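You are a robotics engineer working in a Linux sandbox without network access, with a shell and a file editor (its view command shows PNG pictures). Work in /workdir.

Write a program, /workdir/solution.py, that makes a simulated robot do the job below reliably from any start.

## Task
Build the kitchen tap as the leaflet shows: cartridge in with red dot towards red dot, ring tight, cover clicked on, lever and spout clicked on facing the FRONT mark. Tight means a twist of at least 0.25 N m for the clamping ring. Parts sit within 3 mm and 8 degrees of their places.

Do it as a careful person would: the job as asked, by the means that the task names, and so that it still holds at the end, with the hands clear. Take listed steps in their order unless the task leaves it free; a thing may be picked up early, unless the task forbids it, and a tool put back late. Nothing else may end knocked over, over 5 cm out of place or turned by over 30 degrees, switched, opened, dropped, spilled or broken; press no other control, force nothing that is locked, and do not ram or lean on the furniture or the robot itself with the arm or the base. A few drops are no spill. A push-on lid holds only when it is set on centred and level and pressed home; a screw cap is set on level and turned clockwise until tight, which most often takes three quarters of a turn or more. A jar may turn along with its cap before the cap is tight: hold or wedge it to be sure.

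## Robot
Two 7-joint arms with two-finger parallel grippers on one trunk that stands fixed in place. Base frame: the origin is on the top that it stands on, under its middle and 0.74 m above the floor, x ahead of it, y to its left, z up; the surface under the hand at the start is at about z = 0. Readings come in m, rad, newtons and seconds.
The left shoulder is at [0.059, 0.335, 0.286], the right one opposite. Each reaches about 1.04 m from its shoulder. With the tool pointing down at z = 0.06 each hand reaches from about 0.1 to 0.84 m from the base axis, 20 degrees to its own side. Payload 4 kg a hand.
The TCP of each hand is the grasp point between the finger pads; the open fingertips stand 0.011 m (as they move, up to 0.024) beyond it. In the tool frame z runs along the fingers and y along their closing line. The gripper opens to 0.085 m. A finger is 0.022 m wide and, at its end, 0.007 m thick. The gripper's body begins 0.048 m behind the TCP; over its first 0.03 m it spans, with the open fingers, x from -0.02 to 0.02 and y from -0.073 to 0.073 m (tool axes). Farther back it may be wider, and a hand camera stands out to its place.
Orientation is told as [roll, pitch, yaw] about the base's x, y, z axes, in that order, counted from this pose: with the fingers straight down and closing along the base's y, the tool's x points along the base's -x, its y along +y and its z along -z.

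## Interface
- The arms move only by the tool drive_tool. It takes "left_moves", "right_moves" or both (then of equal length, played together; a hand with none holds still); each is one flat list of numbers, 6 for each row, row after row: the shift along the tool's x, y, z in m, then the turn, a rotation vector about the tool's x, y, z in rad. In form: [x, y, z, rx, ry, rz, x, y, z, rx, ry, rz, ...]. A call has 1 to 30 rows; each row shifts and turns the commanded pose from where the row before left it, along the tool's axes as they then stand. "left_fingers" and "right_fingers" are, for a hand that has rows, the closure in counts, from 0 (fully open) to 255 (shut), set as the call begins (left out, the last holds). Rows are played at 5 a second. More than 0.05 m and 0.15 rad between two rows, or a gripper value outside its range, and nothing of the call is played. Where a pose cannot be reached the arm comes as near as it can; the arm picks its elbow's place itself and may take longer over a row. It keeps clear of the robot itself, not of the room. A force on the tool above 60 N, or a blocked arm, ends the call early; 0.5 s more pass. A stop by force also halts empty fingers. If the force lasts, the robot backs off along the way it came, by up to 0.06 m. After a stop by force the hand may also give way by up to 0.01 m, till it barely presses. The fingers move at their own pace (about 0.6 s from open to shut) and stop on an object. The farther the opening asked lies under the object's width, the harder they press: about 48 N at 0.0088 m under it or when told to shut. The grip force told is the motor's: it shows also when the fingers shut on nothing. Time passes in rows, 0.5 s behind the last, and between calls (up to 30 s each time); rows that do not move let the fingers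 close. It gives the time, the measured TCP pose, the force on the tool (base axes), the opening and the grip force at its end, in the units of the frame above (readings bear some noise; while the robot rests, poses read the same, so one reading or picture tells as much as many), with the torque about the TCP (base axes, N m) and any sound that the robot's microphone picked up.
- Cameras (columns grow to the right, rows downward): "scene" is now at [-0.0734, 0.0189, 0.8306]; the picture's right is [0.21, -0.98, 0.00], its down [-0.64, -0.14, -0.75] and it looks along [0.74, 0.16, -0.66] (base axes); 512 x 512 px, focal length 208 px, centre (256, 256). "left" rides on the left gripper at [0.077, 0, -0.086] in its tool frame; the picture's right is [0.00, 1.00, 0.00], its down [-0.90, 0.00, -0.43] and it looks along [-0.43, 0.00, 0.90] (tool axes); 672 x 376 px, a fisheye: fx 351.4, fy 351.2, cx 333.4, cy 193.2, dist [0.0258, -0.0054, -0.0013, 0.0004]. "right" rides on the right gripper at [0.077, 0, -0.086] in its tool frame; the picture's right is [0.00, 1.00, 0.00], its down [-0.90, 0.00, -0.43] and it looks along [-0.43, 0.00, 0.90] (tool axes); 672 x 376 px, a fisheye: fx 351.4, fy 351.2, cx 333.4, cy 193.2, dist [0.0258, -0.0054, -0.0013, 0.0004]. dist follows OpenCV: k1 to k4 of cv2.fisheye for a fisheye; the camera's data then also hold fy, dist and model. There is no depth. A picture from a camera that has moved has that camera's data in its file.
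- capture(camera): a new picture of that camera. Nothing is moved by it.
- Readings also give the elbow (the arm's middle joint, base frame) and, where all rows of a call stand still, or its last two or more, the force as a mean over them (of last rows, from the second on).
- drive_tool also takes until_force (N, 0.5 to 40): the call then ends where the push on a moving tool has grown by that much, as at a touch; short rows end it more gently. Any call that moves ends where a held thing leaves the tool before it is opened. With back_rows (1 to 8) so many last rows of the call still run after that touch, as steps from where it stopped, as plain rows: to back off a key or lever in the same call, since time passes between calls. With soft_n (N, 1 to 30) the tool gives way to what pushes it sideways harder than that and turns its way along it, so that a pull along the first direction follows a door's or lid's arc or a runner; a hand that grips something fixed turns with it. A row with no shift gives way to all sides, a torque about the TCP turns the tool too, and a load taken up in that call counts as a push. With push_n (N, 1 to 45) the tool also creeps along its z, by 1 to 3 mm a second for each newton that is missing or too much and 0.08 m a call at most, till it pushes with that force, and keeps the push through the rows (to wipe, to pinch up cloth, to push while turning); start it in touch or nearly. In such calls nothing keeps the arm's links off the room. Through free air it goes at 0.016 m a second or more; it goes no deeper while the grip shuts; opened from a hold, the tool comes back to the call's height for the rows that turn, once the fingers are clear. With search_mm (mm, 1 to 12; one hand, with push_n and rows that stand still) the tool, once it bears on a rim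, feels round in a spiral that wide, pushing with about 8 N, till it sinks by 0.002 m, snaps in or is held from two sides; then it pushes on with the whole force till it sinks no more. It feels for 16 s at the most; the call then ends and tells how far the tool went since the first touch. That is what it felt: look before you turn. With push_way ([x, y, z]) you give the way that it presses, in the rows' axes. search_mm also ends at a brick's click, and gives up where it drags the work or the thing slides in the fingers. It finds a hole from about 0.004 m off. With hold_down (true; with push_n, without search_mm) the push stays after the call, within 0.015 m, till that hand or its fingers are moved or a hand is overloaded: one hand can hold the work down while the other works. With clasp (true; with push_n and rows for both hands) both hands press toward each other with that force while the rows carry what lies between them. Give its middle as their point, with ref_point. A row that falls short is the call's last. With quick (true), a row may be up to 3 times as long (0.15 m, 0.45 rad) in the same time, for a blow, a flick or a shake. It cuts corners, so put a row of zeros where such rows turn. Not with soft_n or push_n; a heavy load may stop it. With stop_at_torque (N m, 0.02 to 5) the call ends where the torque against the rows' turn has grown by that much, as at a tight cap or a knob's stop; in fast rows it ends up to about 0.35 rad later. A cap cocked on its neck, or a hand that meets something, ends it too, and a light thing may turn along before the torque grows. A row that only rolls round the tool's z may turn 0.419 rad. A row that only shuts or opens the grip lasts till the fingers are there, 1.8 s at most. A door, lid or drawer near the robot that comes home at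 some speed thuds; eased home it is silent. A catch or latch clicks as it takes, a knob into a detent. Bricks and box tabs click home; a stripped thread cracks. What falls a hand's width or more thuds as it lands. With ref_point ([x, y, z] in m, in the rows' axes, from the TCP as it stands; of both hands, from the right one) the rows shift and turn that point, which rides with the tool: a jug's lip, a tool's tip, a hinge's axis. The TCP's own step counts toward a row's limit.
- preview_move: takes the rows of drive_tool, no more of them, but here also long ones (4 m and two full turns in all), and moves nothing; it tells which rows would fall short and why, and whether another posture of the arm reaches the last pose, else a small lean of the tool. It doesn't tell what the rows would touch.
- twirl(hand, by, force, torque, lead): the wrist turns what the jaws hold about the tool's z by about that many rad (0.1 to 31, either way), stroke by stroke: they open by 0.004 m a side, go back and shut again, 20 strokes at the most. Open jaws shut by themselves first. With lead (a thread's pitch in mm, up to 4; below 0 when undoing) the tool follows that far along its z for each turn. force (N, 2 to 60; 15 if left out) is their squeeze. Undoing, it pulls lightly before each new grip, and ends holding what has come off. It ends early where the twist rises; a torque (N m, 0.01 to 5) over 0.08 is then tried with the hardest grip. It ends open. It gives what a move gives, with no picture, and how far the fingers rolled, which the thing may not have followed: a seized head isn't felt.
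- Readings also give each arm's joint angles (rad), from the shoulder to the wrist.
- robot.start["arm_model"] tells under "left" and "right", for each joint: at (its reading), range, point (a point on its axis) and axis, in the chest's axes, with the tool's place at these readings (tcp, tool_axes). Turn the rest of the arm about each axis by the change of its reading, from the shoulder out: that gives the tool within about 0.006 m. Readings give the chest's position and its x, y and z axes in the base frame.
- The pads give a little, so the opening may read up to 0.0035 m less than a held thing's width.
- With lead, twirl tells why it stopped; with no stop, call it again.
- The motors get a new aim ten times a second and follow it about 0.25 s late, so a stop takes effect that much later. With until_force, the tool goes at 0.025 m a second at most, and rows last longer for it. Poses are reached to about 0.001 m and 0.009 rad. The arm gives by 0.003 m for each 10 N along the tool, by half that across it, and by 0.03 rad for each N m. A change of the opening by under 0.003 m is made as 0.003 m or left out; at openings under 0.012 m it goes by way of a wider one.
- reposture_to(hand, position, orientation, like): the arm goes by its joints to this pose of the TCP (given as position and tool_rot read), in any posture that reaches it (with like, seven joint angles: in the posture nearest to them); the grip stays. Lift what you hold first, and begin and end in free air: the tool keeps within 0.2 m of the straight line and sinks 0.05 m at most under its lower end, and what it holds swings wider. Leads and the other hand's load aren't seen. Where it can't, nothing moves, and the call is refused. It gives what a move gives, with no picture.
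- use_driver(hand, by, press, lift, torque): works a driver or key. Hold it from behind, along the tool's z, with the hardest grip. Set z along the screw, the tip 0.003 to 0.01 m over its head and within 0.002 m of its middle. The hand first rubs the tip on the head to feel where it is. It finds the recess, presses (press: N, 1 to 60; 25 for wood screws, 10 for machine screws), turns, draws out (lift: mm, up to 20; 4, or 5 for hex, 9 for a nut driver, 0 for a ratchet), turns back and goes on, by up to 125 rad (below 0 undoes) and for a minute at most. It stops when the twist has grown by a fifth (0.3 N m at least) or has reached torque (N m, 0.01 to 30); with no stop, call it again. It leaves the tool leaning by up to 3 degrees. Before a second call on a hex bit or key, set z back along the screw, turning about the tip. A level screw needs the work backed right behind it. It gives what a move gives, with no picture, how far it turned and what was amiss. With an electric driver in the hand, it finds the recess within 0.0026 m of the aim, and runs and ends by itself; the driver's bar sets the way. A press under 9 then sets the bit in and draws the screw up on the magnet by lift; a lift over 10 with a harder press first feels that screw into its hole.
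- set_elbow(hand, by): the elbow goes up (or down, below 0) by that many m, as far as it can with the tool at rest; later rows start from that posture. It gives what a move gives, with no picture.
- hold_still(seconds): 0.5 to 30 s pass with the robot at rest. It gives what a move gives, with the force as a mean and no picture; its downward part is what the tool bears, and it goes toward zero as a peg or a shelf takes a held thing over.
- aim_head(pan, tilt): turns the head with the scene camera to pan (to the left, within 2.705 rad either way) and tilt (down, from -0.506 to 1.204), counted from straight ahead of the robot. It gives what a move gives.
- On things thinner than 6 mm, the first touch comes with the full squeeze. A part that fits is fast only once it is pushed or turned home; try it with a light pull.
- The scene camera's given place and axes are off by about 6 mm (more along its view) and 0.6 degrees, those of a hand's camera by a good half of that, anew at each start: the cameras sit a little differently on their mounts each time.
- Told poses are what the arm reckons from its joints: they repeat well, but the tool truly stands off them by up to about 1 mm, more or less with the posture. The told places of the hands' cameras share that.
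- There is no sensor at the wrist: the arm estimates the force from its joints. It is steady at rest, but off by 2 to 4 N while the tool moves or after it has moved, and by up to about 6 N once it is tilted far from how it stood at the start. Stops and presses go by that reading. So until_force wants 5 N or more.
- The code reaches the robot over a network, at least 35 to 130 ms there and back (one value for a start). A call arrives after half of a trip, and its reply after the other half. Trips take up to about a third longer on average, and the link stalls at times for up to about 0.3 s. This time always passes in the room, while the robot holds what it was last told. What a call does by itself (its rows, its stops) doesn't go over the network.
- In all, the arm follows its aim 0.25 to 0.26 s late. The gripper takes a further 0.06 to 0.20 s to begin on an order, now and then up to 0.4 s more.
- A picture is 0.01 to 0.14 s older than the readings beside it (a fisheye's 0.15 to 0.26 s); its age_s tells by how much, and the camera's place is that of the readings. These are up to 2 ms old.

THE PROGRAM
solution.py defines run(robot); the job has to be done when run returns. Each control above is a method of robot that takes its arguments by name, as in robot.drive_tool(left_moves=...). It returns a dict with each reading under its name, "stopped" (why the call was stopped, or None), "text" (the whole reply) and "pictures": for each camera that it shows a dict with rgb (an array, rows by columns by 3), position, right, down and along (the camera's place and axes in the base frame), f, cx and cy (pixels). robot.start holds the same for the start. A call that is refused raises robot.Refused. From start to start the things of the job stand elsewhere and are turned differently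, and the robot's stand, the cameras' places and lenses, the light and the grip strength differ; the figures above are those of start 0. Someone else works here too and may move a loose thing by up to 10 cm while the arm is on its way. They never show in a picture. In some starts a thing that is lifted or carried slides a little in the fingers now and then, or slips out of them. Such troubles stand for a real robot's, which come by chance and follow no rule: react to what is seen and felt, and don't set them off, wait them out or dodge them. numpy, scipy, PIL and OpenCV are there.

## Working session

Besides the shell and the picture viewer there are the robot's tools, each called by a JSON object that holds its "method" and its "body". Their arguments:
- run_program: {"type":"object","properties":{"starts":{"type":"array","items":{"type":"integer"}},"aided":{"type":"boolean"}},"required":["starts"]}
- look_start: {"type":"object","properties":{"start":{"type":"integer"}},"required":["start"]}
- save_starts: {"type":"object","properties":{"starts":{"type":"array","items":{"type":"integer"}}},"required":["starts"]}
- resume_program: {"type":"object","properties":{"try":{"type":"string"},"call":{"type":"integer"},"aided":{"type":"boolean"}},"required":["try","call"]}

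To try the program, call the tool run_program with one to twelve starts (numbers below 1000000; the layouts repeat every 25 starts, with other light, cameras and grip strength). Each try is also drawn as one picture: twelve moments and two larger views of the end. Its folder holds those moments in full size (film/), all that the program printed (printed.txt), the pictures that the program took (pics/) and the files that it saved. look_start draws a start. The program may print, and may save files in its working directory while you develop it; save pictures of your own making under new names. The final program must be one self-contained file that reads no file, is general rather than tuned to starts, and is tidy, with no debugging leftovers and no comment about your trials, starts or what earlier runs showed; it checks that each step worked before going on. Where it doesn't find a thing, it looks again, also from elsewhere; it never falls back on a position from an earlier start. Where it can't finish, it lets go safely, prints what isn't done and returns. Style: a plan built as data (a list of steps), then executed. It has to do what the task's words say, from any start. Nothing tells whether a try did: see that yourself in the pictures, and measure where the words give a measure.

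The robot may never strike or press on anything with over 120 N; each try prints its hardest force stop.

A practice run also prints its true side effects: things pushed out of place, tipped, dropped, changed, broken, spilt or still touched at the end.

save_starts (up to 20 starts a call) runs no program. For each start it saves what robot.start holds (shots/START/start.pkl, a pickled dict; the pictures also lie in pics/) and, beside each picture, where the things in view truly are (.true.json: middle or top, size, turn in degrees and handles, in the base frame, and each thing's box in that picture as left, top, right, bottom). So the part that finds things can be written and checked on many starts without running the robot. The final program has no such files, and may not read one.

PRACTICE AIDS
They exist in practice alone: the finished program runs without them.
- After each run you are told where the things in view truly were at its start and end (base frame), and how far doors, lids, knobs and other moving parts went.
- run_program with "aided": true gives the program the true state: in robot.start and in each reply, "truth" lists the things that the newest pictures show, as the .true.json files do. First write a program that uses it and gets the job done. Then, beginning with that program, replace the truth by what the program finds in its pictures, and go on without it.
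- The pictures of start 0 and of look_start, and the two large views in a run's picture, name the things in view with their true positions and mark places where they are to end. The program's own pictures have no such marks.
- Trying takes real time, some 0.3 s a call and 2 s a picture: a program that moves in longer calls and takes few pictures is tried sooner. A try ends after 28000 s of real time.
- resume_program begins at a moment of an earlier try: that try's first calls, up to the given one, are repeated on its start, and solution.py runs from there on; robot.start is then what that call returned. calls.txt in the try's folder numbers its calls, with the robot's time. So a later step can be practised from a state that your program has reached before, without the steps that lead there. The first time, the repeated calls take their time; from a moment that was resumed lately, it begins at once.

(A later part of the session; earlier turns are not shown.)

```bash
cd /workdir; cat dev/src/10_geometry.py dev/src/20_things.py dev/src/25_parts.py
```

```text
"""Builds the kitchen tap: cartridge, clamping ring, cover, lever and spout.

Every thing is described by a few solids. The same description serves to find the thing in
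pictures, to keep the arms clear of it and to plan how to hold it. PLAN lists the steps.
Lengths are in metres, angles in radians; a pose is a 4 x 4 matrix.
"""
import functools
import itertools
from dataclasses import dataclass, field
from typing import Callable

import cv2
import numpy as np
from scipy.optimize import least_squares
from scipy.spatial.transform import Rotation

MM = 0.001
DEG = np.pi / 180
X, Y, Z = np.eye(3)


class Setback(Exception):
    """Something did not go as intended; the step may be tried again."""


# ---------------------------------------------------------------------------- poses

def unit(vectors):
    return vectors / (np.linalg.norm(vectors, axis=-1, keepdims=True) + 1e-12)


def shift(*offset):
    pose = np.eye(4)
    pose[:3, 3] = np.hstack(offset)
    return pose


def turn(axis, angle=1.0):
    pose = np.eye(4)
    pose[:3, :3] = cv2.Rodrigues(np.asarray(axis, float) * angle)[0]
    return pose


def frame(position, axes):
    pose = shift(position)
    pose[:3, :3] = axes[:3, :3]
    return pose


def inverse(pose):
    return frame(-pose[:3, 3] @ pose[:3, :3], pose.T)


def carry(pose, points):
    return np.asarray(points) @ pose[:3, :3].T + pose[:3, 3]


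def twist(pose):
    """The shift and the rotation vector of a pose, as six numbers."""
    return np.r_[pose[:3, 3], Rotation.from_matrix(pose[:3, :3]).as_rotvec()]


def untwist(numbers):
    return shift(numbers[:3]) @ turn(numbers[3:])


def apart(first, second):
    """Distance and angle between two poses."""
    step = twist(inverse(first) @ second)
    return np.linalg.norm(step[:3]), np.linalg.norm(step[3:])


def tilt(pose):
    return np.arccos(np.clip(pose[2, 2], -1, 1))


def heading(pose):
    return np.arctan2(pose[1, 0] - pose[0, 1], pose[0, 0] + pose[1, 1])


def bearing(way):
    return np.arctan2(way[1], way[0])


def swing(source, target):
    """The least turn that takes one direction into another."""
    axis = np.cross(source, target)
    return turn(unit(axis), np.arctan2(np.linalg.norm(axis), np.dot(source, target)))


def resting(up):
    """A turn that makes one of a thing's own directions point up."""
    return turn(X, np.pi) if up[2] < -0.999 else swing(up, Z)


def around(count):
    return np.arange(count) * 2 * np.pi / count


def spread(low, high, step):
    """Evenly spaced values between two ends, about a step apart."""
    count = max(1, int(round((high - low) / step)))
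    return low + (np.arange(count) + 0.5) * (high - low) / count


def grid(*values):
    return np.stack(np.meshgrid(*values, indexing="ij"), -1).reshape(-1, len(values))


# ---------------------------------------------------------------------------- solids
# A solid tells its distance from points and whether it hides points from an eye. It also gives
# points on its skin, and its creases and silhouette as lines: a point and a direction per row.

GRAZE = 0.15 * MM
CREASE_STEP = 0.25 * MM
NO_LINES = np.empty((0, 6))


def span_between(low, high, start, way):
    """The part of a ray, as multiples of way, that lies between two bounds."""
    way = np.where(np.abs(way) < 1e-9, 1e-9, way)
    first, second = (low - start) / way, (high - start) / way
    return np.minimum(first, second), np.maximum(first, second)


class Box:
    def __init__(self, x, y, z, colour=None):
        self.low, self.high = np.array([x, y, z], float).T * MM
        self.colour = colour

    def distance(self, points):
        beyond = np.maximum(self.low - points, points - self.high)
        return np.linalg.norm(np.maximum(beyond, 0), axis=-1) + np.minimum(beyond.max(-1), 0)

    def hides(self, points, eye):
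        enter, leave = span_between(self.low + GRAZE, self.high - GRAZE, points, eye - points)
        solid = (self.high - self.low).min() > 2 * GRAZE
        return solid & (np.maximum(enter.max(-1), 0) < np.minimum(leave.min(-1), 1))

    def sides(self, free, step):
        return grid(*[spread(low, high, step) if axis in free else (low, high)
                      for axis, (low, high) in enumerate(zip(self.low, self.high))])

    def skin(self, step):
        return np.vstack([self.sides(free, step) for free in ((0, 1), (0, 2), (1, 2))])

    def corners(self):
        return grid(*zip(self.low, self.high))

    def creases(self):
        lines = []
        for axis, way in enumerate(np.eye(3)):
            points = self.sides([axis], CREASE_STEP)
            points = points[np.lexsort(np.delete(points, axis, 1).T)]
            lines.append(np.c_[points, np.tile(way, (len(points), 1))])
        return np.vstack(lines)

    def silhouette(self, eye, step):
        return NO_LINES


class Tube:
    """An upright cylinder, hollow if it has a bore."""

    def __init__(self, radius, z, colour=None, bore=0, at=(0, 0)):
        self.radius, self.bore, self.colour = radius * MM, bore * MM, colour
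        self.low, self.high = np.array(z, float) * MM
        self.at = np.array(at, float) * MM
        self.walls = [self.radius, self.bore] if bore else [self.radius]

    def distance(self, points):
        out = np.linalg.norm(points[..., :2] - self.at, axis=-1)
        across = np.maximum(out - self.radius, self.bore - out if self.bore else -1)
        along = np.maximum(self.low - points[..., 2], points[..., 2] - self.high)
        return (np.hypot(np.maximum(across, 0), np.maximum(along, 0))
                + np.minimum(np.maximum(across, along), 0))

    def hides(self, points, eye):
        way = eye - points
        enter, leave = span_between(self.low + GRAZE, self.high - GRAZE, points[:, 2], way[:, 2])
        start, flat = points[:, :2] - self.at, way[:, :2]
        speed = (flat ** 2).sum(1) + 1e-15
        nearest = -(start * flat).sum(1) / speed
        miss = ((start + nearest[:, None] * flat) ** 2).sum(1)
        half = np.sqrt(np.maximum((self.radius - GRAZE) ** 2 - miss, 0) / speed)
        enter = np.maximum(np.maximum(enter, nearest - half), 0)
        leave = np.minimum(np.minimum(leave, nearest + half), 1)
        widest = miss + speed * np.maximum((enter - nearest) ** 2, (leave - nearest) ** 2)
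        solid = self.high - self.low > 2 * GRAZE
        return solid & (enter < leave) & (widest > (self.bore + GRAZE) ** 2)

    def rings(self, radius, heights, step):
        height, angle = grid(heights, around(max(6, int(2 * np.pi * radius / step)))).T
        cos, sin = np.cos(angle), np.sin(angle)
        return np.c_[self.at + radius * np.c_[cos, sin], height, -sin, cos, 0 * cos]

    def skin(self, step):
        walls = [self.rings(radius, spread(self.low, self.high, step), step)
                 for radius in self.walls]
        ends = [self.rings(radius, (self.low, self.high), step)
                for radius in spread(self.bore, self.radius, step)]
        return np.vstack(walls + ends)[:, :3]

    def creases(self):
        return np.vstack([self.rings(radius, (self.low, self.high), CREASE_STEP)
                          for radius in self.walls])

    def silhouette(self, eye, step):
        towards = eye[:2] - self.at
        if np.linalg.norm(towards) < 1.2 * self.radius or self.high - self.low < step:
            return NO_LINES
        aside = np.arccos(self.radius / np.linalg.norm(towards)) * np.array([-1, 1])
        angle, height = grid(np.arctan2(towards[1], towards[0]) + aside,
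                             spread(self.low, self.high, step)).T
        return np.c_[self.at + self.radius * np.c_[np.cos(angle), np.sin(angle)], height,
                     np.tile(Z, (len(height), 1))]


class Pipe:
    """A round bar along a path of straight pieces."""

    def __init__(self, radius, path, colour=None):
        self.radius, self.path, self.colour = radius * MM, np.array(path, float) * MM, colour

    def core(self, step):
        pieces = np.diff(self.path, axis=0)
        ends = np.r_[0, np.cumsum(np.linalg.norm(pieces, axis=1))]
        marks = spread(0, ends[-1], step)
        piece = np.searchsorted(ends, marks) - 1
        ways = unit(pieces)[piece]
        return self.path[piece] + ways * (marks - ends[piece])[:, None], ways

    def distance(self, points):
        offset, pieces = points[..., None, :] - self.path[:-1], np.diff(self.path, axis=0)
        part = np.clip((offset * pieces).sum(-1) / (pieces ** 2).sum(-1), 0, 1)
        return np.linalg.norm(offset - part[..., None] * pieces, axis=-1).min(-1) - self.radius

    def hides(self, points, eye):
        core = self.core(self.radius / 2)[0][1:-1] - eye
        ways, length = unit(points - eye), np.linalg.norm(points - eye, axis=1)
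        along = ways @ core.T
        nearest = np.clip(along, 0, length[:, None])
        miss = (core ** 2).sum(1) - 2 * along * nearest + nearest ** 2
        return miss.min(1) < (0.95 * self.radius) ** 2

    def skin(self, step):
        core, ways = self.core(step)
        first = unit(np.cross(ways, (1, 0.01, 0.02)))
        second = np.cross(ways, first)
        return np.vstack([core + self.radius * (first * np.cos(angle) + second * np.sin(angle))
                          for angle in around(max(6, int(2 * np.pi * self.radius / step)))])

    def creases(self):
        return NO_LINES

    def silhouette(self, eye, step):
        core, ways = self.core(step)
        towards = eye - core
        towards -= ways * (towards * ways).sum(1, keepdims=True)
        lean = np.minimum(self.radius / (np.linalg.norm(towards, axis=1, keepdims=True) + 1e-9), 1)
        aside = np.cross(ways, unit(towards)) * np.sqrt(1 - lean ** 2)
        lines = [np.c_[core + self.radius * (unit(towards) * lean + side * aside), ways]
                 for side in (-1, 1)]
        return np.vstack(lines)[np.tile(lean[:, 0] < 0.8, 2)]


class Body:
    """Solids that hold together, at a pose. A body can be a solid of another body."""

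    def __init__(self, *solids, pose=np.eye(4), known=None):
        self.solids, self.pose, self.back = solids, pose, inverse(pose)
        self.known = {} if known is None else known

    def at(self, pose):
        return Body(*self.solids, pose=pose, known=self.known)

    def recall(self, key, work):
            self.known[key] = work()

    @property
    def middle(self):
        return carry(self.pose, self.recall("middle", lambda: self.at(np.eye(4)).skin(0.01).mean(0)))

    def lines(self, local):
        return np.c_[carry(self.pose, local[:, :3]), local[:, 3:] @ self.pose[:3, :3].T]

    def distance(self, points):
        points = carry(self.back, points)
        return np.min([solid.distance(points) for solid in self.solids], axis=0)

    def hides(self, points, eye):
        points, eye = carry(self.back, points), carry(self.back, eye)
        return np.any([solid.hides(points, eye) for solid in self.solids], axis=0)

    def skin(self, step):
        return carry(self.pose, self.recall(
            step, lambda: np.vstack([solid.skin(step) for solid in self.solids])))

    def creases(self, every=1):
        return self.lines(self.recall("creases", self.true_creases)[::every])

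    def true_creases(self):
        """The solids' creases, without those where two solids join flush."""
        lines = np.vstack([solid.creases() for solid in self.solids])
        first = unit(np.cross(lines[:, 3:], np.where(np.abs(lines[:, 5:]) > 0.9, X, Z)))
        second = np.cross(lines[:, 3:], first)
        local = self.at(np.eye(4))
        filled = sum(local.distance(lines[:, :3] + GRAZE / 3 * (a * first + b * second)) < 0
                     for a, b in itertools.product((-1, 1), repeat=2))
        return lines[filled % 2 == 1]

    def silhouette(self, eye, step):
        eye = carry(self.back, eye)
        return self.lines(np.vstack([solid.silhouette(eye, step) for solid in self.solids]))

    def outline(self, eye, step):
        return np.vstack([self.creases(max(1, round(step / CREASE_STEP))),
                          self.silhouette(eye, step)])

    def patches(self, step):
        """Pairs of a colour's name and the points on the skin that bear it."""
        own = [patch for solid in self.solids for patch in (
            solid.patches(step) if isinstance(solid, Body) else [(solid.colour, solid.skin(step))])]
        return [(colour, carry(self.pose, points)) for colour, points in own if colour]

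    def nearness(self, points, within):
        """Like distance, but saves the work for points farther off than asked."""
        def bounds():
            skin = self.at(np.eye(4)).skin(0.01) / MM
            return Box(*zip(skin.min(0) - 2, skin.max(0) + 2))
        distance = self.recall("bounds", bounds).distance(carry(self.back, points))
        near = distance < within
        if near.any():
            distance[near] = self.distance(points[near])
        return distance


# ---------------------------------------------------------------------------- the things
# Sizes of solids are in millimetres. On the slab, x runs from the socket to the tap's body and
# -y points to the FRONT mark. A part's origin is the middle of its foot, with z up when fitted.

SLAB_TOP, BOARD_TOP = 36 * MM, 9 * MM
STONE_TINT = np.array([1.0, 0.98, 1.02])
BODY_AT, SOCKET_AT = (52, 20), (-48, 20)

SLAB = Body(
    Box((-104.8, 104.8), (-74.8, 74.8), (0, 34.7), "dark"),
    Box((-25.1, 25.1), (-70.1, -57.9), (35.8, 36), "label"),
    Tube(5.9, (35.8, 36), "red", at=(16, 20)),
    Tube(5.9, (35.8, 36), "blue", at=(88, 20)),
    Tube(25.9, (34, 85.2), at=BODY_AT, bore=18.2),
    Tube(19.7, (85, 93.5), "brass", at=BODY_AT, bore=18.2),
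    Tube(23, (34, 39.8), at=SOCKET_AT),
    Tube(19.85, (41.9, 65.6), at=SOCKET_AT, bore=11.3))

BOARD = Body(
    Box((-95, 95), (-125, 125), (0, 8.5), "teak"),
    Box((-45, 45), (-121.5, -110), (8.8, 9), "label"))
RAILS = Body(Box((-62, -22), (-54, -42), (9, 18)), Box((-62, -22), (-73, -67), (9, 18)))
PEGS = Body(Box((-50, -40), (50, 60), (9, 35)), Tube(15, (9, 35), at=(45, 70), bore=11))
BOARD_ROOM = Body(Box((-95, 95), (-125, 125), (0, 160)))

PAGE = shift(0, -0.095, 0.003) @ turn(X, 62 * DEG)
LEAFLET = Body(Box((-210, 210), (-96, 96), (0, 3), "grey"),
               Body(Box((-210, 210), (0, 297), (-2, 0), "grey"), pose=PAGE))
LEAFLET_ROOM = Body(Box((-228, 228), (-112, 112), (0, 12)),
                    Body(Box((-228, 228), (-10, 312), (-70, 18)), pose=PAGE))

CARTRIDGE = Body(
    Tube(17.5, (1.2, 41.8), "blue"),
    Tube(12, (41.8, 52.9), "grey"),
    Tube(11.2, (52, 53.8)),
    Box((-5, 5), (-5, 5), (53.8, 70.4), "grey"),
    Box((-4.05, 4.05), (-4.05, 4.05), (70, 71.8)),
    Tube(2.25, (53.85, 53.95), "red", at=(-8.4, 0)),
    Tube(2.25, (53.85, 53.95), "blue", at=(8.4, 0)),
    Tube(2, (-5, 2), at=(-9, -8)),
    Tube(2, (-5, 2), at=(9, -8)))

RING = Body(Tube(23, (0.2, 11), "brass", bore=20), Tube(22.55, (10.2, 13.8), "brass", bore=12.6))
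COVER = Body(Tube(25.95, (0, 16.3), "grey", bore=24.1), Tube(25.5, (16, 17.9), "grey", bore=12.75))

LEVER = Body(
    Box((-13.1, 13.1), (-13.1, 13.1), (0, 23.1), "grey"),
    Box((-5.6, 5.6), (-88.5, -14.5), (16, 23), "grey"),
    Box((-7, 7), (-90, -12), (17, 21.4)),
    Box((-5.3, 5.3), (-5.3, 5.3), (-0.2, -0.1)))

QUARTER = np.linspace(0, np.pi / 2, 6)
SPOUT = Body(
    Tube(10, (0, 26), "brass"),
    Tube(15, (25.2, 33.7)),
    Tube(10.6, (33, 35.2)),
    Pipe(10.4, [(0, 0, 35)]
         + [(0, -24.2 + 24.2 * np.cos(a), 108.8 + 24.2 * np.sin(a)) for a in QUARTER]
         + [(0, -112.2 - 12.5 * np.sin(a), 120.5 + 12.5 * np.cos(a)) for a in QUARTER]
         + [(0, -124.7, 108.3)]),
    Tube(11.15, (98.6, 108.3), at=(0, -124.7)))


def finger_reach(gap):
    """How far the fingertips stand beyond the TCP at an opening."""
    return np.sqrt(0.05715 ** 2 - (gap / 2 - 0.0052) ** 2) - 0.0323


def gripper(gap):
    """The hand in the tool's frame."""
    tip, half = finger_reach(gap) / MM, gap / 2 / MM
    fingers = [Box(x, sorted(side * np.array(y)), z) for side in (-1, 1) for x, y, z in (
        ((-11, 11), (half, half + 8), (tip - 37.5, tip)),
        ((-13, 13), (half + 1, half + 14), (tip - 44, tip - 19)),
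        ((-20, 20), (half * 0.7, half + 27), (-60, tip - 40)),
        ((-20, 20), (0, 63 + half * 0.28), (-90, -52)))]
    return Body(*fingers, Box((-20, 20), (-40, 40), (-100, -48)))


WRIST = Body(
    Tube(38, (-150, -85)),
    Tube(47, (-330, -150)),
    Box((20, 101), (-18, 18), (-135, -81)),
    Box((30, 84), (-50, 50), (-175, -130)))


# ---------------------------------------------------------------------------- parts and grips

@dataclass(eq=False)
class Grip:
    """A way to hold a part: the tool's pose in the part's frame and the part's width there."""
    tool: np.ndarray
    width: float
    cost: float = 0


def grip_at(point, pointing, closing, width, depth=0, cost=0):
    """The fingers point and close along two directions and end depth beyond a point (in mm)."""
    tcp = np.multiply(point, MM) + pointing * (depth * MM - finger_reach(width * MM))
    return Grip(frame(tcp, np.c_[np.cross(closing, pointing), closing, pointing]), width * MM, cost)


def level_ways(count):
    return [turn(Z, angle)[:3, 0] for angle in around(count)]


def from_above(height, closings, width, cost=0):
    return [grip_at((0, 0, height + higher), -Z, closing, width, cost=cost + 2 * higher)
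            for closing in closings for higher in (0, 2)]


def aslant(point, ahead, closings, width, depths, slants=(30, 45, 60), cost=0):
    """Grips that lean away from a direction, to either side, about the closing line."""
    return [grip_at(point, turn(closing, slant * DEG)[:3, :3] @ ahead, closing, width, depth,
                    cost + (max(depths) - depth) / 2)
            for closing in closings for slant in sorted({*slants, *np.negative(slants)})
            for depth in depths]


@dataclass(eq=False)
class Thing:
    name: str
    shape: Body
    room: Body = None       # what the arms keep out of, if that is more than its shape
    ups: list = (Z,)        # its own directions that may point up when it lies loose
    floors: list = (0,)     # the heights that it may lie on
    spins: int = 2          # in how many turns about its axis it looks nearly the same
    is_round: bool = False


@dataclass(eq=False)
class Part(Thing):
    floors: list = (0, BOARD_TOP, 18 * MM, SLAB_TOP)
    spins: int = 1
    board: Thing = None         # where it is laid out
    holder: np.ndarray = None   # its pose on that board, if there is a holder for it
    seat: np.ndarray = None     # its pose on the slab when it is fitted
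    entry: float = 0            # how far above the seat it begins to enter
    loose: float = 0            # how far above the seat it comes without force
    clicks: bool = False
    grips: list = ()            # ways to hold it for fitting
    handles: list = ()          # more ways to hold it, for turning it over
    stands: list = ()           # sets of ups to set it down with, the most useful first


def seat_at(place, height):
    return shift(np.multiply((*place, height), MM))


def disc(name, shape, width, height, **more):
    """A round, flat part that goes over the cartridge."""
    closings = level_ways(24)
    return Part(name, shape, ups=[Z, -Z, X], is_round=True, board=valve_board,
                seat=seat_at(BODY_AT, 86), grips=from_above(3.5, closings[::2], width),
                handles=aslant((0, 0, height + 3), -Z, closings, width, (10, 8), (0, 30, 45, 60))
                + aslant((0, 0, -3), Z, closings, width, (10, 8), (0, 30, 45, 60)),
                stands=[[Z], closings, [-Z]], **more)


slab = Thing("slab", SLAB)
leaflet = Thing("leaflet", LEAFLET, LEAFLET_ROOM)
any_board = Thing("board", BOARD)
valve_board = Thing("valve parts board", Body(BOARD, RAILS))
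spout_board = Thing("spout parts board", Body(BOARD, PEGS))
BOARDS = [valve_board, spout_board]

cartridge = Part(
    "cartridge", CARTRIDGE, ups=[Z, X], spins=8, board=valve_board,
    seat=seat_at(BODY_AT, 54), entry=38.5 * MM, loose=32.5 * MM,
    grips=from_above(58, (Y, -Y), 10) + from_above(58, (X, -X), 10, cost=3),
    handles=aslant((0, 0, 26), -Z, level_ways(24), 35, (9, 5), slants=range(0, 91, 15)),
    stands=[[Z], level_ways(24)])

ring = disc("clamping ring", RING, 46, 13.8, entry=11.8 * MM, loose=5 * MM)
cover = disc("cover", COVER, 51.9, 17.9, entry=13.8 * MM, loose=1.5 * MM, clicks=True)

lever = Part(
    "lever", LEVER, ups=[Z, unit(Z + 0.22 * Y), -Z, X, -X, -Y], board=spout_board,
    holder=shift(-0.045, 0.055, 0.018),
    seat=seat_at(BODY_AT, 109), entry=17 * MM, loose=2 * MM, clicks=True,
    grips=from_above(6, [X], 26) + from_above(6, [-X], 26, cost=3),
    handles=aslant((0, 0, 11.5), -Z, (X, -X), 26, (6, 3), slants=range(30, 181, 15))
    + aslant((0, 0, 11.5), Y, (Z, -Z), 23, (6, 3), slants=range(30, 121, 15))
    + [grip for out in (30, 45, 60)
       for grip in aslant((0, -out, 19.5), -Z, (X, -X), 14, (7, 2), (0, 180), cost=6)
       + aslant((0, -out, 19.5), Y, (Z, -Z), 7, (7,), (90,), cost=6)],
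    stands=[[Z], [-Y], [-Z, X, -X]])

spout = Part(
    "spout", SPOUT, ups=[Z, X, -X], board=spout_board,
    holder=shift(0.045, 0.07, 0.009) @ turn(X, 3 * DEG),
    seat=seat_at(SOCKET_AT, 41), entry=24.8 * MM, loose=1.5 * MM, clicks=True,
    grips=from_above(76, [X], 20.8) + from_above(76, [-X], 20.8, cost=3)
    + aslant((0, 0, 75), -Z, (Y, -Y), 20.8, (4, 2), slants=(40, 50, 60), cost=12),
    handles=aslant((0, 0, 95), -Z, (Y, -Y), 20.8, (7,), slants=(90,))
    + aslant((0, -45, 133), Y, (Z, -Z), 20.8, (7,), slants=(90,)),
    stands=[[X, -X]])

PARTS = [cartridge, ring, cover, lever, spout]
```

```bash
cd /workdir; cat dev/src/30_vision.py
```

```text
# ---------------------------------------------------------------------------- pictures

def ramp(values, low, high):
    return np.clip((values - low) / (high - low), 0, 1)


def likeness(colour, rgb):
    """How much white-balanced pixels look like a named colour, from 0 to 1."""
    red, green, blue = np.moveaxis(np.log(rgb + 6), -1, 0)
    warm, ruddy = red - blue, red - green
    if colour == "blue":
        return ramp(-warm, 0.25, 0.6)
    if colour == "red":
        return ramp(ruddy, 0.4, 0.75) * ramp(green - blue, 0.45, 0.25)
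    if colour == "brass":
        return ramp(green - blue, 0.35, 0.6)
    if colour == "teak":
        return ramp(ruddy, 0.13, 0.19) * ramp(green - blue, 0.45, 0.33)
    if colour == "label":
        return ramp(green, 4.5, 4.9) * ramp(ruddy, 0.2, 0.1)
    neutral = ramp(np.hypot(warm, ruddy), 0.32, 0.18)
    return neutral * ramp(green, 5.1, 4.8) if colour == "dark" else neutral


@dataclass
class Camera:
    """What has been learnt about a camera: its true seat on the mount and its colour cast."""
    mount: np.ndarray = field(default_factory=lambda: np.eye(4))
    balance: np.ndarray = field(default_factory=lambda: np.ones(3, np.float32))
    calibrated: bool = False


class View:
    """One picture, with the camera's place and the robot's parts that block its sight."""

    def __init__(self, picture, camera, blinds):
        self.picture, self.camera, self.blinds = picture, camera, blinds
        left, _, right = np.linalg.svd(np.array([picture[k] for k in ("right", "down", "along")]).T)
        self.told = frame(picture["position"], left @ right)
        self.focal = np.array([picture["f"], picture.get("fy", picture["f"])])
        self.middle = np.array([picture["cx"], picture["cy"]])
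        self.lens = picture.get("dist")
        self.image = cv2.GaussianBlur(np.asarray(picture["rgb"], np.float32), (0, 0), 0.6)
        self.size = np.array(self.image.shape[1::-1])

    @property
    def pose(self):
        return self.told @ self.camera.mount

    @property
    def eye(self):
        return self.pose[:3, 3]

    def bulge(self, angle):
        return np.polyval([*self.lens[::-1], 1], angle ** 2)

    def project(self, points):
        local = carry(inverse(self.pose), points)
        if self.lens is None:
            scale = 1 / np.maximum(local[..., 2], 1e-6)
        else:
            out = np.hypot(local[..., 0], local[..., 1]) + 1e-12
            angle = np.arctan2(out, local[..., 2])
            scale = angle * self.bulge(angle) / out
        return local[..., :2] * scale[..., None] * self.focal + self.middle

    def on_level(self, pixels, height):
        """Where the rays of fisheye pixels meet a level plane."""
        flat = (pixels - self.middle) / self.focal
        angle = out = np.linalg.norm(flat, axis=-1, keepdims=True)
        for _ in range(4):
            angle = out / self.bulge(angle)
        rays = np.c_[unit(flat) * np.sin(angle), np.cos(angle)] @ self.pose[:3, :3].T
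        return self.eye + rays * (height - self.eye[2]) / rays[:, 2:]

    def sample(self, pixels):
        maps = pixels.reshape(len(pixels), -1, 2).astype(np.float32)
        rgb = cv2.remap(self.image, maps, None, cv2.INTER_LINEAR, borderMode=cv2.BORDER_REPLICATE)
        return rgb.reshape(*pixels.shape[:-1], 3) * self.camera.balance

    def colours(self, points):
        return self.sample(self.project(points))

    def sees(self, points, bodies=()):
        pixels = self.project(points)
        seen = ((pixels > 4) & (pixels < self.size - 5)).all(-1)
        for body in (*bodies, *self.blinds):
            seen[seen] = ~body.hides(points[seen], self.eye)
        return seen

    def pixel_size(self, point):
        return np.linalg.norm(point - self.eye) / self.focal[0]

    def trace(self, lines, reach):
        """Finds the picture's edge beside each outline point.

        Gives the pixels' direction across the outline, how far off the edge lies, and how
        clear it is from 0 to 1.
        """
        pixels = self.project(lines[:, :3])
        along = unit(self.project(lines[:, :3] + 1e-4 * lines[:, 3:]) - pixels)
        across = along[:, ::-1] * (1, -1)
        steps = np.arange(-reach - 1, reach + 1.1, 0.5)
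        strip = self.sample(pixels[:, None, None] + across[:, None, None] * steps[:, None, None]
                            + along[:, None, None] * np.array([[-1.5], [0], [1.5]]))
        profile = strip.mean(2)
        slope = np.linalg.norm(profile[:, 2:] - profile[:, :-2], axis=-1)
        askew = np.linalg.norm(strip[:, 2:-2, 2] - strip[:, 2:-2, 0], axis=-1) / 3
        before, here, after = slope[:, :-2], slope[:, 1:-1], slope[:, 2:]
        clear = (here >= before) * (here > after) * here ** 2 / (here ** 2 + 4 * askew ** 2 + 16)
        merit = clear * here ** 0.3 * np.exp(-(steps[2:-2] / reach) ** 2)
        best = np.arange(len(lines)), merit.argmax(1)
        finer = (after - before)[best] / np.maximum((2 * here - before - after)[best], 1e-3) / 4
        return across, steps[2:-2][best[1]] + np.clip(finer, -0.25, 0.25), clear[best]


def level_grid(centre, count, cell, height):
    steps = np.arange(-count, count + 1) * cell
    return grid(centre[0] + steps, centre[1] + steps, [height]).reshape(len(steps), -1, 3)


class Sight:
    """Pictures of one place, and the known bodies that stand in them."""

    def __init__(self, views, known=()):
        self.views, self.known = views, known
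        self.explained = {}

    def shows(self, view, points, body=None):
        """Which points a view sees past the known bodies and past the body that they lie on."""
        seen = view.sees(points, [body] if body else [])
        seen[seen] = view.sees(points[seen] + 3 * MM * unit(view.eye - points[seen]), self.known)
        return seen

    def outline(self, view, body, spacing=3):
        lines = body.outline(view.eye, spacing * view.pixel_size(body.middle))
        return lines[self.shows(view, lines[:, :3], body)]

    def explains(self, view, points):
        """Which points fall on the outline of a known body."""
        if view not in self.explained:
            mask = np.zeros(view.size, np.uint8)
            for body in self.known:
                mask[tuple(np.rint(view.project(self.outline(view, body, 2)[:, :3])).astype(int).T)] = 1
            self.explained[view] = cv2.dilate(mask, None) > 0
        return self.explained[view][tuple(np.rint(view.project(points)).astype(int).T)]

    def fit(self, body, give, pivot=None, reaches=(7, 5, 3, 2, 1.5)):
        """Moves a body until its outline lies on the pictures' edges.

        give says how readily it shifts along and turns about the axes of the pivot's frame.
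        """
        pivot = shift(body.middle) if pivot is None else pivot
        give = np.multiply(give, [MM] * 3 + [DEG] * 3)
        nudges = 1e-5 * np.vstack([0 * X, pivot[:3, :3].T])[:, None]
        moved, placed = np.zeros(6), body
        for reach in reaches:
            slopes, offsets, weights = [], [], []
            for view in self.views:
                lines = self.outline(view, placed)
                if len(lines) < 5:
                    continue
                across, offset, clear = view.trace(lines, reach)
                pixels = view.project(lines[:, :3] + nudges)
                pull = ((pixels[1:] - pixels[0]) * across).sum(-1).T / 1e-5
                arm = carry(inverse(pivot), lines[:, :3]) - moved[:3]
                slopes.append(np.c_[pull, np.cross(arm, pull)] * give)
                offsets.append(offset)
                weights.append(clear)
            if not slopes:
                break
            slope, offset, weight = np.vstack(slopes), np.hstack(offsets), np.hstack(weights)
            step = np.zeros(6)
            for scale in (1.0, 0.5, 0.35, 0.3, 0.3):
                trusted = slope.T * weight / reach / (1 + ((offset - slope @ step) / (scale * reach)) ** 2)
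                step = np.linalg.solve(trusted @ slope + np.eye(6), trusted @ offset - moved / give)
            step *= give
            moved = twist(frame(moved[:3] + step[:3], turn(step[3:]) @ turn(moved[3:])))
            placed = body.at(pivot @ untwist(moved) @ inverse(pivot) @ body.pose)
        return placed

    def support(self, body):
        """How well edges and colours in the pictures bear a body out, from 0 to 1."""
        edges, shades = [np.zeros(30)], {}
        for view in self.views:
            lines = self.outline(view, body)
            lines = lines[~self.explains(view, lines[:, :3])]
            if not len(lines):
                continue
            _, offset, clear = view.trace(lines, 2)
            edges.append(clear * np.exp(-(offset / 1.1) ** 2))
            for index, (colour, points) in enumerate(body.patches(6 * view.pixel_size(body.middle))):
                points = points[self.shows(view, points, body)]
                if len(points):
                    shades.setdefault(index, []).append(likeness(colour, view.colours(points)))
        shade = np.mean([np.hstack(values).mean() for values in shades.values()]) if shades else 1
        return np.hstack(edges).mean() * (0.3 + 0.7 * shade)

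    def best_fit(self, bodies, give, pivot=None):
        return max((self.fit(body, give, pivot) for body in bodies), key=self.support)


class Field:
    """Level slices through pictures of a square of the table, to sweep shapes across."""

    DIRECTIONS = 8
    SLICE = 4 * MM

    def __init__(self, sight, centre, half, cell):
        self.sight, self.centre, self.cell = sight, centre, cell
        self.count = int(half / cell)
        self.slices, self.charts = {}, {}

    def slice(self, level):
        """For each view: its colours on a level, their gradients' moments and where it sees."""
        if level not in self.slices:
            points = level_grid(self.centre, self.count, self.cell, level * self.SLICE)
            self.slices[level] = []
            for view in self.sight.views:
                rgb = view.colours(points)
                dx, dy = np.gradient(cv2.GaussianBlur(rgb, (0, 0), 0.6), axis=(0, 1))
                moments = cv2.GaussianBlur(np.dstack([(dx * dx).sum(-1), 2 * (dx * dy).sum(-1),
                                                      (dy * dy).sum(-1)]), (0, 0), 0.9)
                coarse = points[::4, ::4]
                seen = self.sight.shows(view, coarse.reshape(-1, 3)).reshape(coarse.shape[:2])
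                seen = cv2.erode(cv2.resize(seen.astype(np.float32), rgb.shape[:2]), None)
                self.slices[level].append((rgb, moments, seen))
        return self.slices[level]

    def chart(self, level, feature):
        """How strongly a colour, or an edge of a numbered direction, shows on a level."""
        def respond(rgb, moments):
            if isinstance(feature, str):
                return 0.6 * likeness(feature, rgb)
            cos, sin = np.cos(feature * np.pi / self.DIRECTIONS), np.sin(feature * np.pi / self.DIRECTIONS)
            across = np.maximum(moments @ np.float32([sin * sin, -cos * sin, cos * cos]), 0)
            along = np.maximum(moments @ np.float32([cos * cos, cos * sin, sin * sin]), 0)
            return cv2.GaussianBlur(across / (across + 5 * along + 60), (0, 0), 0.6)

        if (level, feature) not in self.charts:
            shown = sum(respond(rgb, moments) * seen for rgb, moments, seen in self.slice(level))
            seen = sum(seen for _, _, seen in self.slice(level))
            self.charts[level, feature] = np.float32(shown / (seen + 0.5))
        return self.charts[level, feature]

    def score(self, points, features):
        """The mean response at the points, for every shift of them across the field."""
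        size = 2 * self.count + 1
        total = np.zeros((size, size), np.float32)
        cells = np.rint(points / (self.cell, self.cell, self.SLICE)).astype(int).tolist()
        for (i, j, level), feature in zip(cells, features):
            total[max(0, -i):size - max(0, i), max(0, -j):size - max(0, j)] += self.chart(
                level, feature)[max(0, i):size - max(0, -i), max(0, j):size - max(0, -j)]
        return total / len(points)

    def sweep(self, shape, rest, floors, is_round, keep=5):
        """The likeliest places of a shape that lies in one way on one of the floors."""
        skin = shape.at(rest).skin(0.004)
        middle = (skin.min(0) + skin.max(0)) / 2
        body = shape.at(shift(-middle[:2], -skin[:, 2].min()) @ rest)
        radius = np.linalg.norm(skin[:, :2] - middle[:2], axis=1).max()
        sky = np.array([0.3, 0.2, 10])
        lines = body.outline(sky, self.cell)
        lines = lines[~body.hides(lines[:, :3], sky) & (np.abs(lines[:, 5]) < 0.5)]
        lines = lines[::len(lines) // 70 + 1]
        patches = [(colour, points[~body.hides(points, sky)]) for colour, points in body.patches(self.cell)]
        shades = [(colour, point) for colour, points in patches for point in points]
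        shades = shades[::len(shades) // 35 + 1]
        points = np.vstack([lines[:, :3]] + [point for _, point in shades])
        peaks = []
        yaws = [0] if is_round else spread(0, 2 * np.pi, 2.2 * self.cell / radius)
        for floor, yaw in itertools.product(floors, yaws):
            bins = np.rint((np.arctan2(lines[:, 4], lines[:, 3]) + yaw) / np.pi * self.DIRECTIONS)
            features = (bins.astype(int) % self.DIRECTIONS).tolist() + [colour for colour, _ in shades]
            total = self.score(carry(shift(0, 0, floor) @ turn(Z, yaw), points), features)
            for _ in range(keep):
                _, best, _, (j, i) = cv2.minMaxLoc(total)
                cv2.circle(total, (j, i), int(radius / 2 / self.cell), 0, -1)
                place = self.centre[:2] + (np.array([i, j]) - self.count) * self.cell
                peaks.append((best, shift(place, floor) @ turn(Z, yaw)))
        found = []
        for best, pose in sorted(peaks, key=lambda peak: -peak[0]):
            if all(distance > radius / 2 or angle > 1
                   for distance, angle in (apart(pose, other) for _, other in found)):
                found.append((best, pose))
            if len(found) == keep:
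                break
        return [shape.at(pose @ body.pose) for _, pose in found]


def balance_colours(views, stone):
    """Takes a camera's colour cast from the slab's grey stone."""
    camera = views[0].camera
    points = carry(stone.pose, grid(spread(-0.09, 0.09, 0.004), spread(-0.05, 0.06, 0.004), [SLAB_TOP]))
    colours = np.vstack([view.colours(points)[view.sees(points, [stone])] for view in views])
    if len(colours):
        grey = np.median(colours, axis=0) / camera.balance
        camera.balance = np.float32(grey.mean() / grey * STONE_TINT)


def calibrate(views, stone):
    """Finds a hand camera's true seat from the slab's speckles; tells whether the pictures agreed."""
    camera, sift = views[0].camera, cv2.SIFT_create(contrastThreshold=0.02)
    cell, count = 0.5 * MM, 260
    points = level_grid(stone.pose[:3, 3], count, cell, SLAB_TOP)
    on_top = (np.abs(carry(stone.back, points)[..., :2]) < (0.098, 0.068)).all(-1)
    marks = []
    for view in views:
        grey = np.uint8(np.minimum(view.colours(points).mean(-1), 255))
        keys, looks = sift.detectAndCompute(grey, np.uint8(on_top))
        if len(keys) < 20:
            continue
        cells = np.array([key.pt[::-1] for key in keys]) - 0.25
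        places = points[0, 0] + np.c_[cells * cell, np.zeros(len(cells))]
        seen = view.sees(places + 2 * MM * Z, [stone])
        if seen.sum() >= 20:
            marks.append((view, places[seen], looks[seen]))
    pairs = []
    for (one, here, one_looks), (other, there, other_looks) in itertools.combinations(marks, 2):
        matches = [(best.queryIdx, best.trainIdx)
                   for best, second in cv2.BFMatcher().knnMatch(one_looks, other_looks, k=2)
                   if best.distance < 0.75 * second.distance
                   and np.linalg.norm(here[best.queryIdx] - there[best.trainIdx]) < 0.015]
        if len(matches) >= 8:
            first, second = np.transpose(matches)
            pairs.append((one, one.project(here[first]), other, other.project(there[second])))
    if len(pairs) < len(views):
        return False
    doubt = np.r_[[4 * MM] * 3, [0.5 * DEG] * 3, MM]

    def misfit(errors):
        camera.mount = untwist(errors[:6] * doubt[:6])
        height = SLAB_TOP + errors[6] * doubt[6]
        gaps = [(one.on_level(here, height) - other.on_level(there, height))[:, :2].ravel()
                / np.sqrt(len(here) / 20 + 1) for one, here, other, there in pairs]
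        return np.r_[np.hstack(gaps) / (0.5 * MM), errors / 2]

    errors = least_squares(misfit, np.zeros(7), loss="soft_l1").x
    errors = least_squares(misfit, errors, loss="cauchy").x
    agreed = np.median(np.abs(misfit(errors))) < 0.5
    if not agreed:
        camera.mount = np.eye(4)
    return agreed
```

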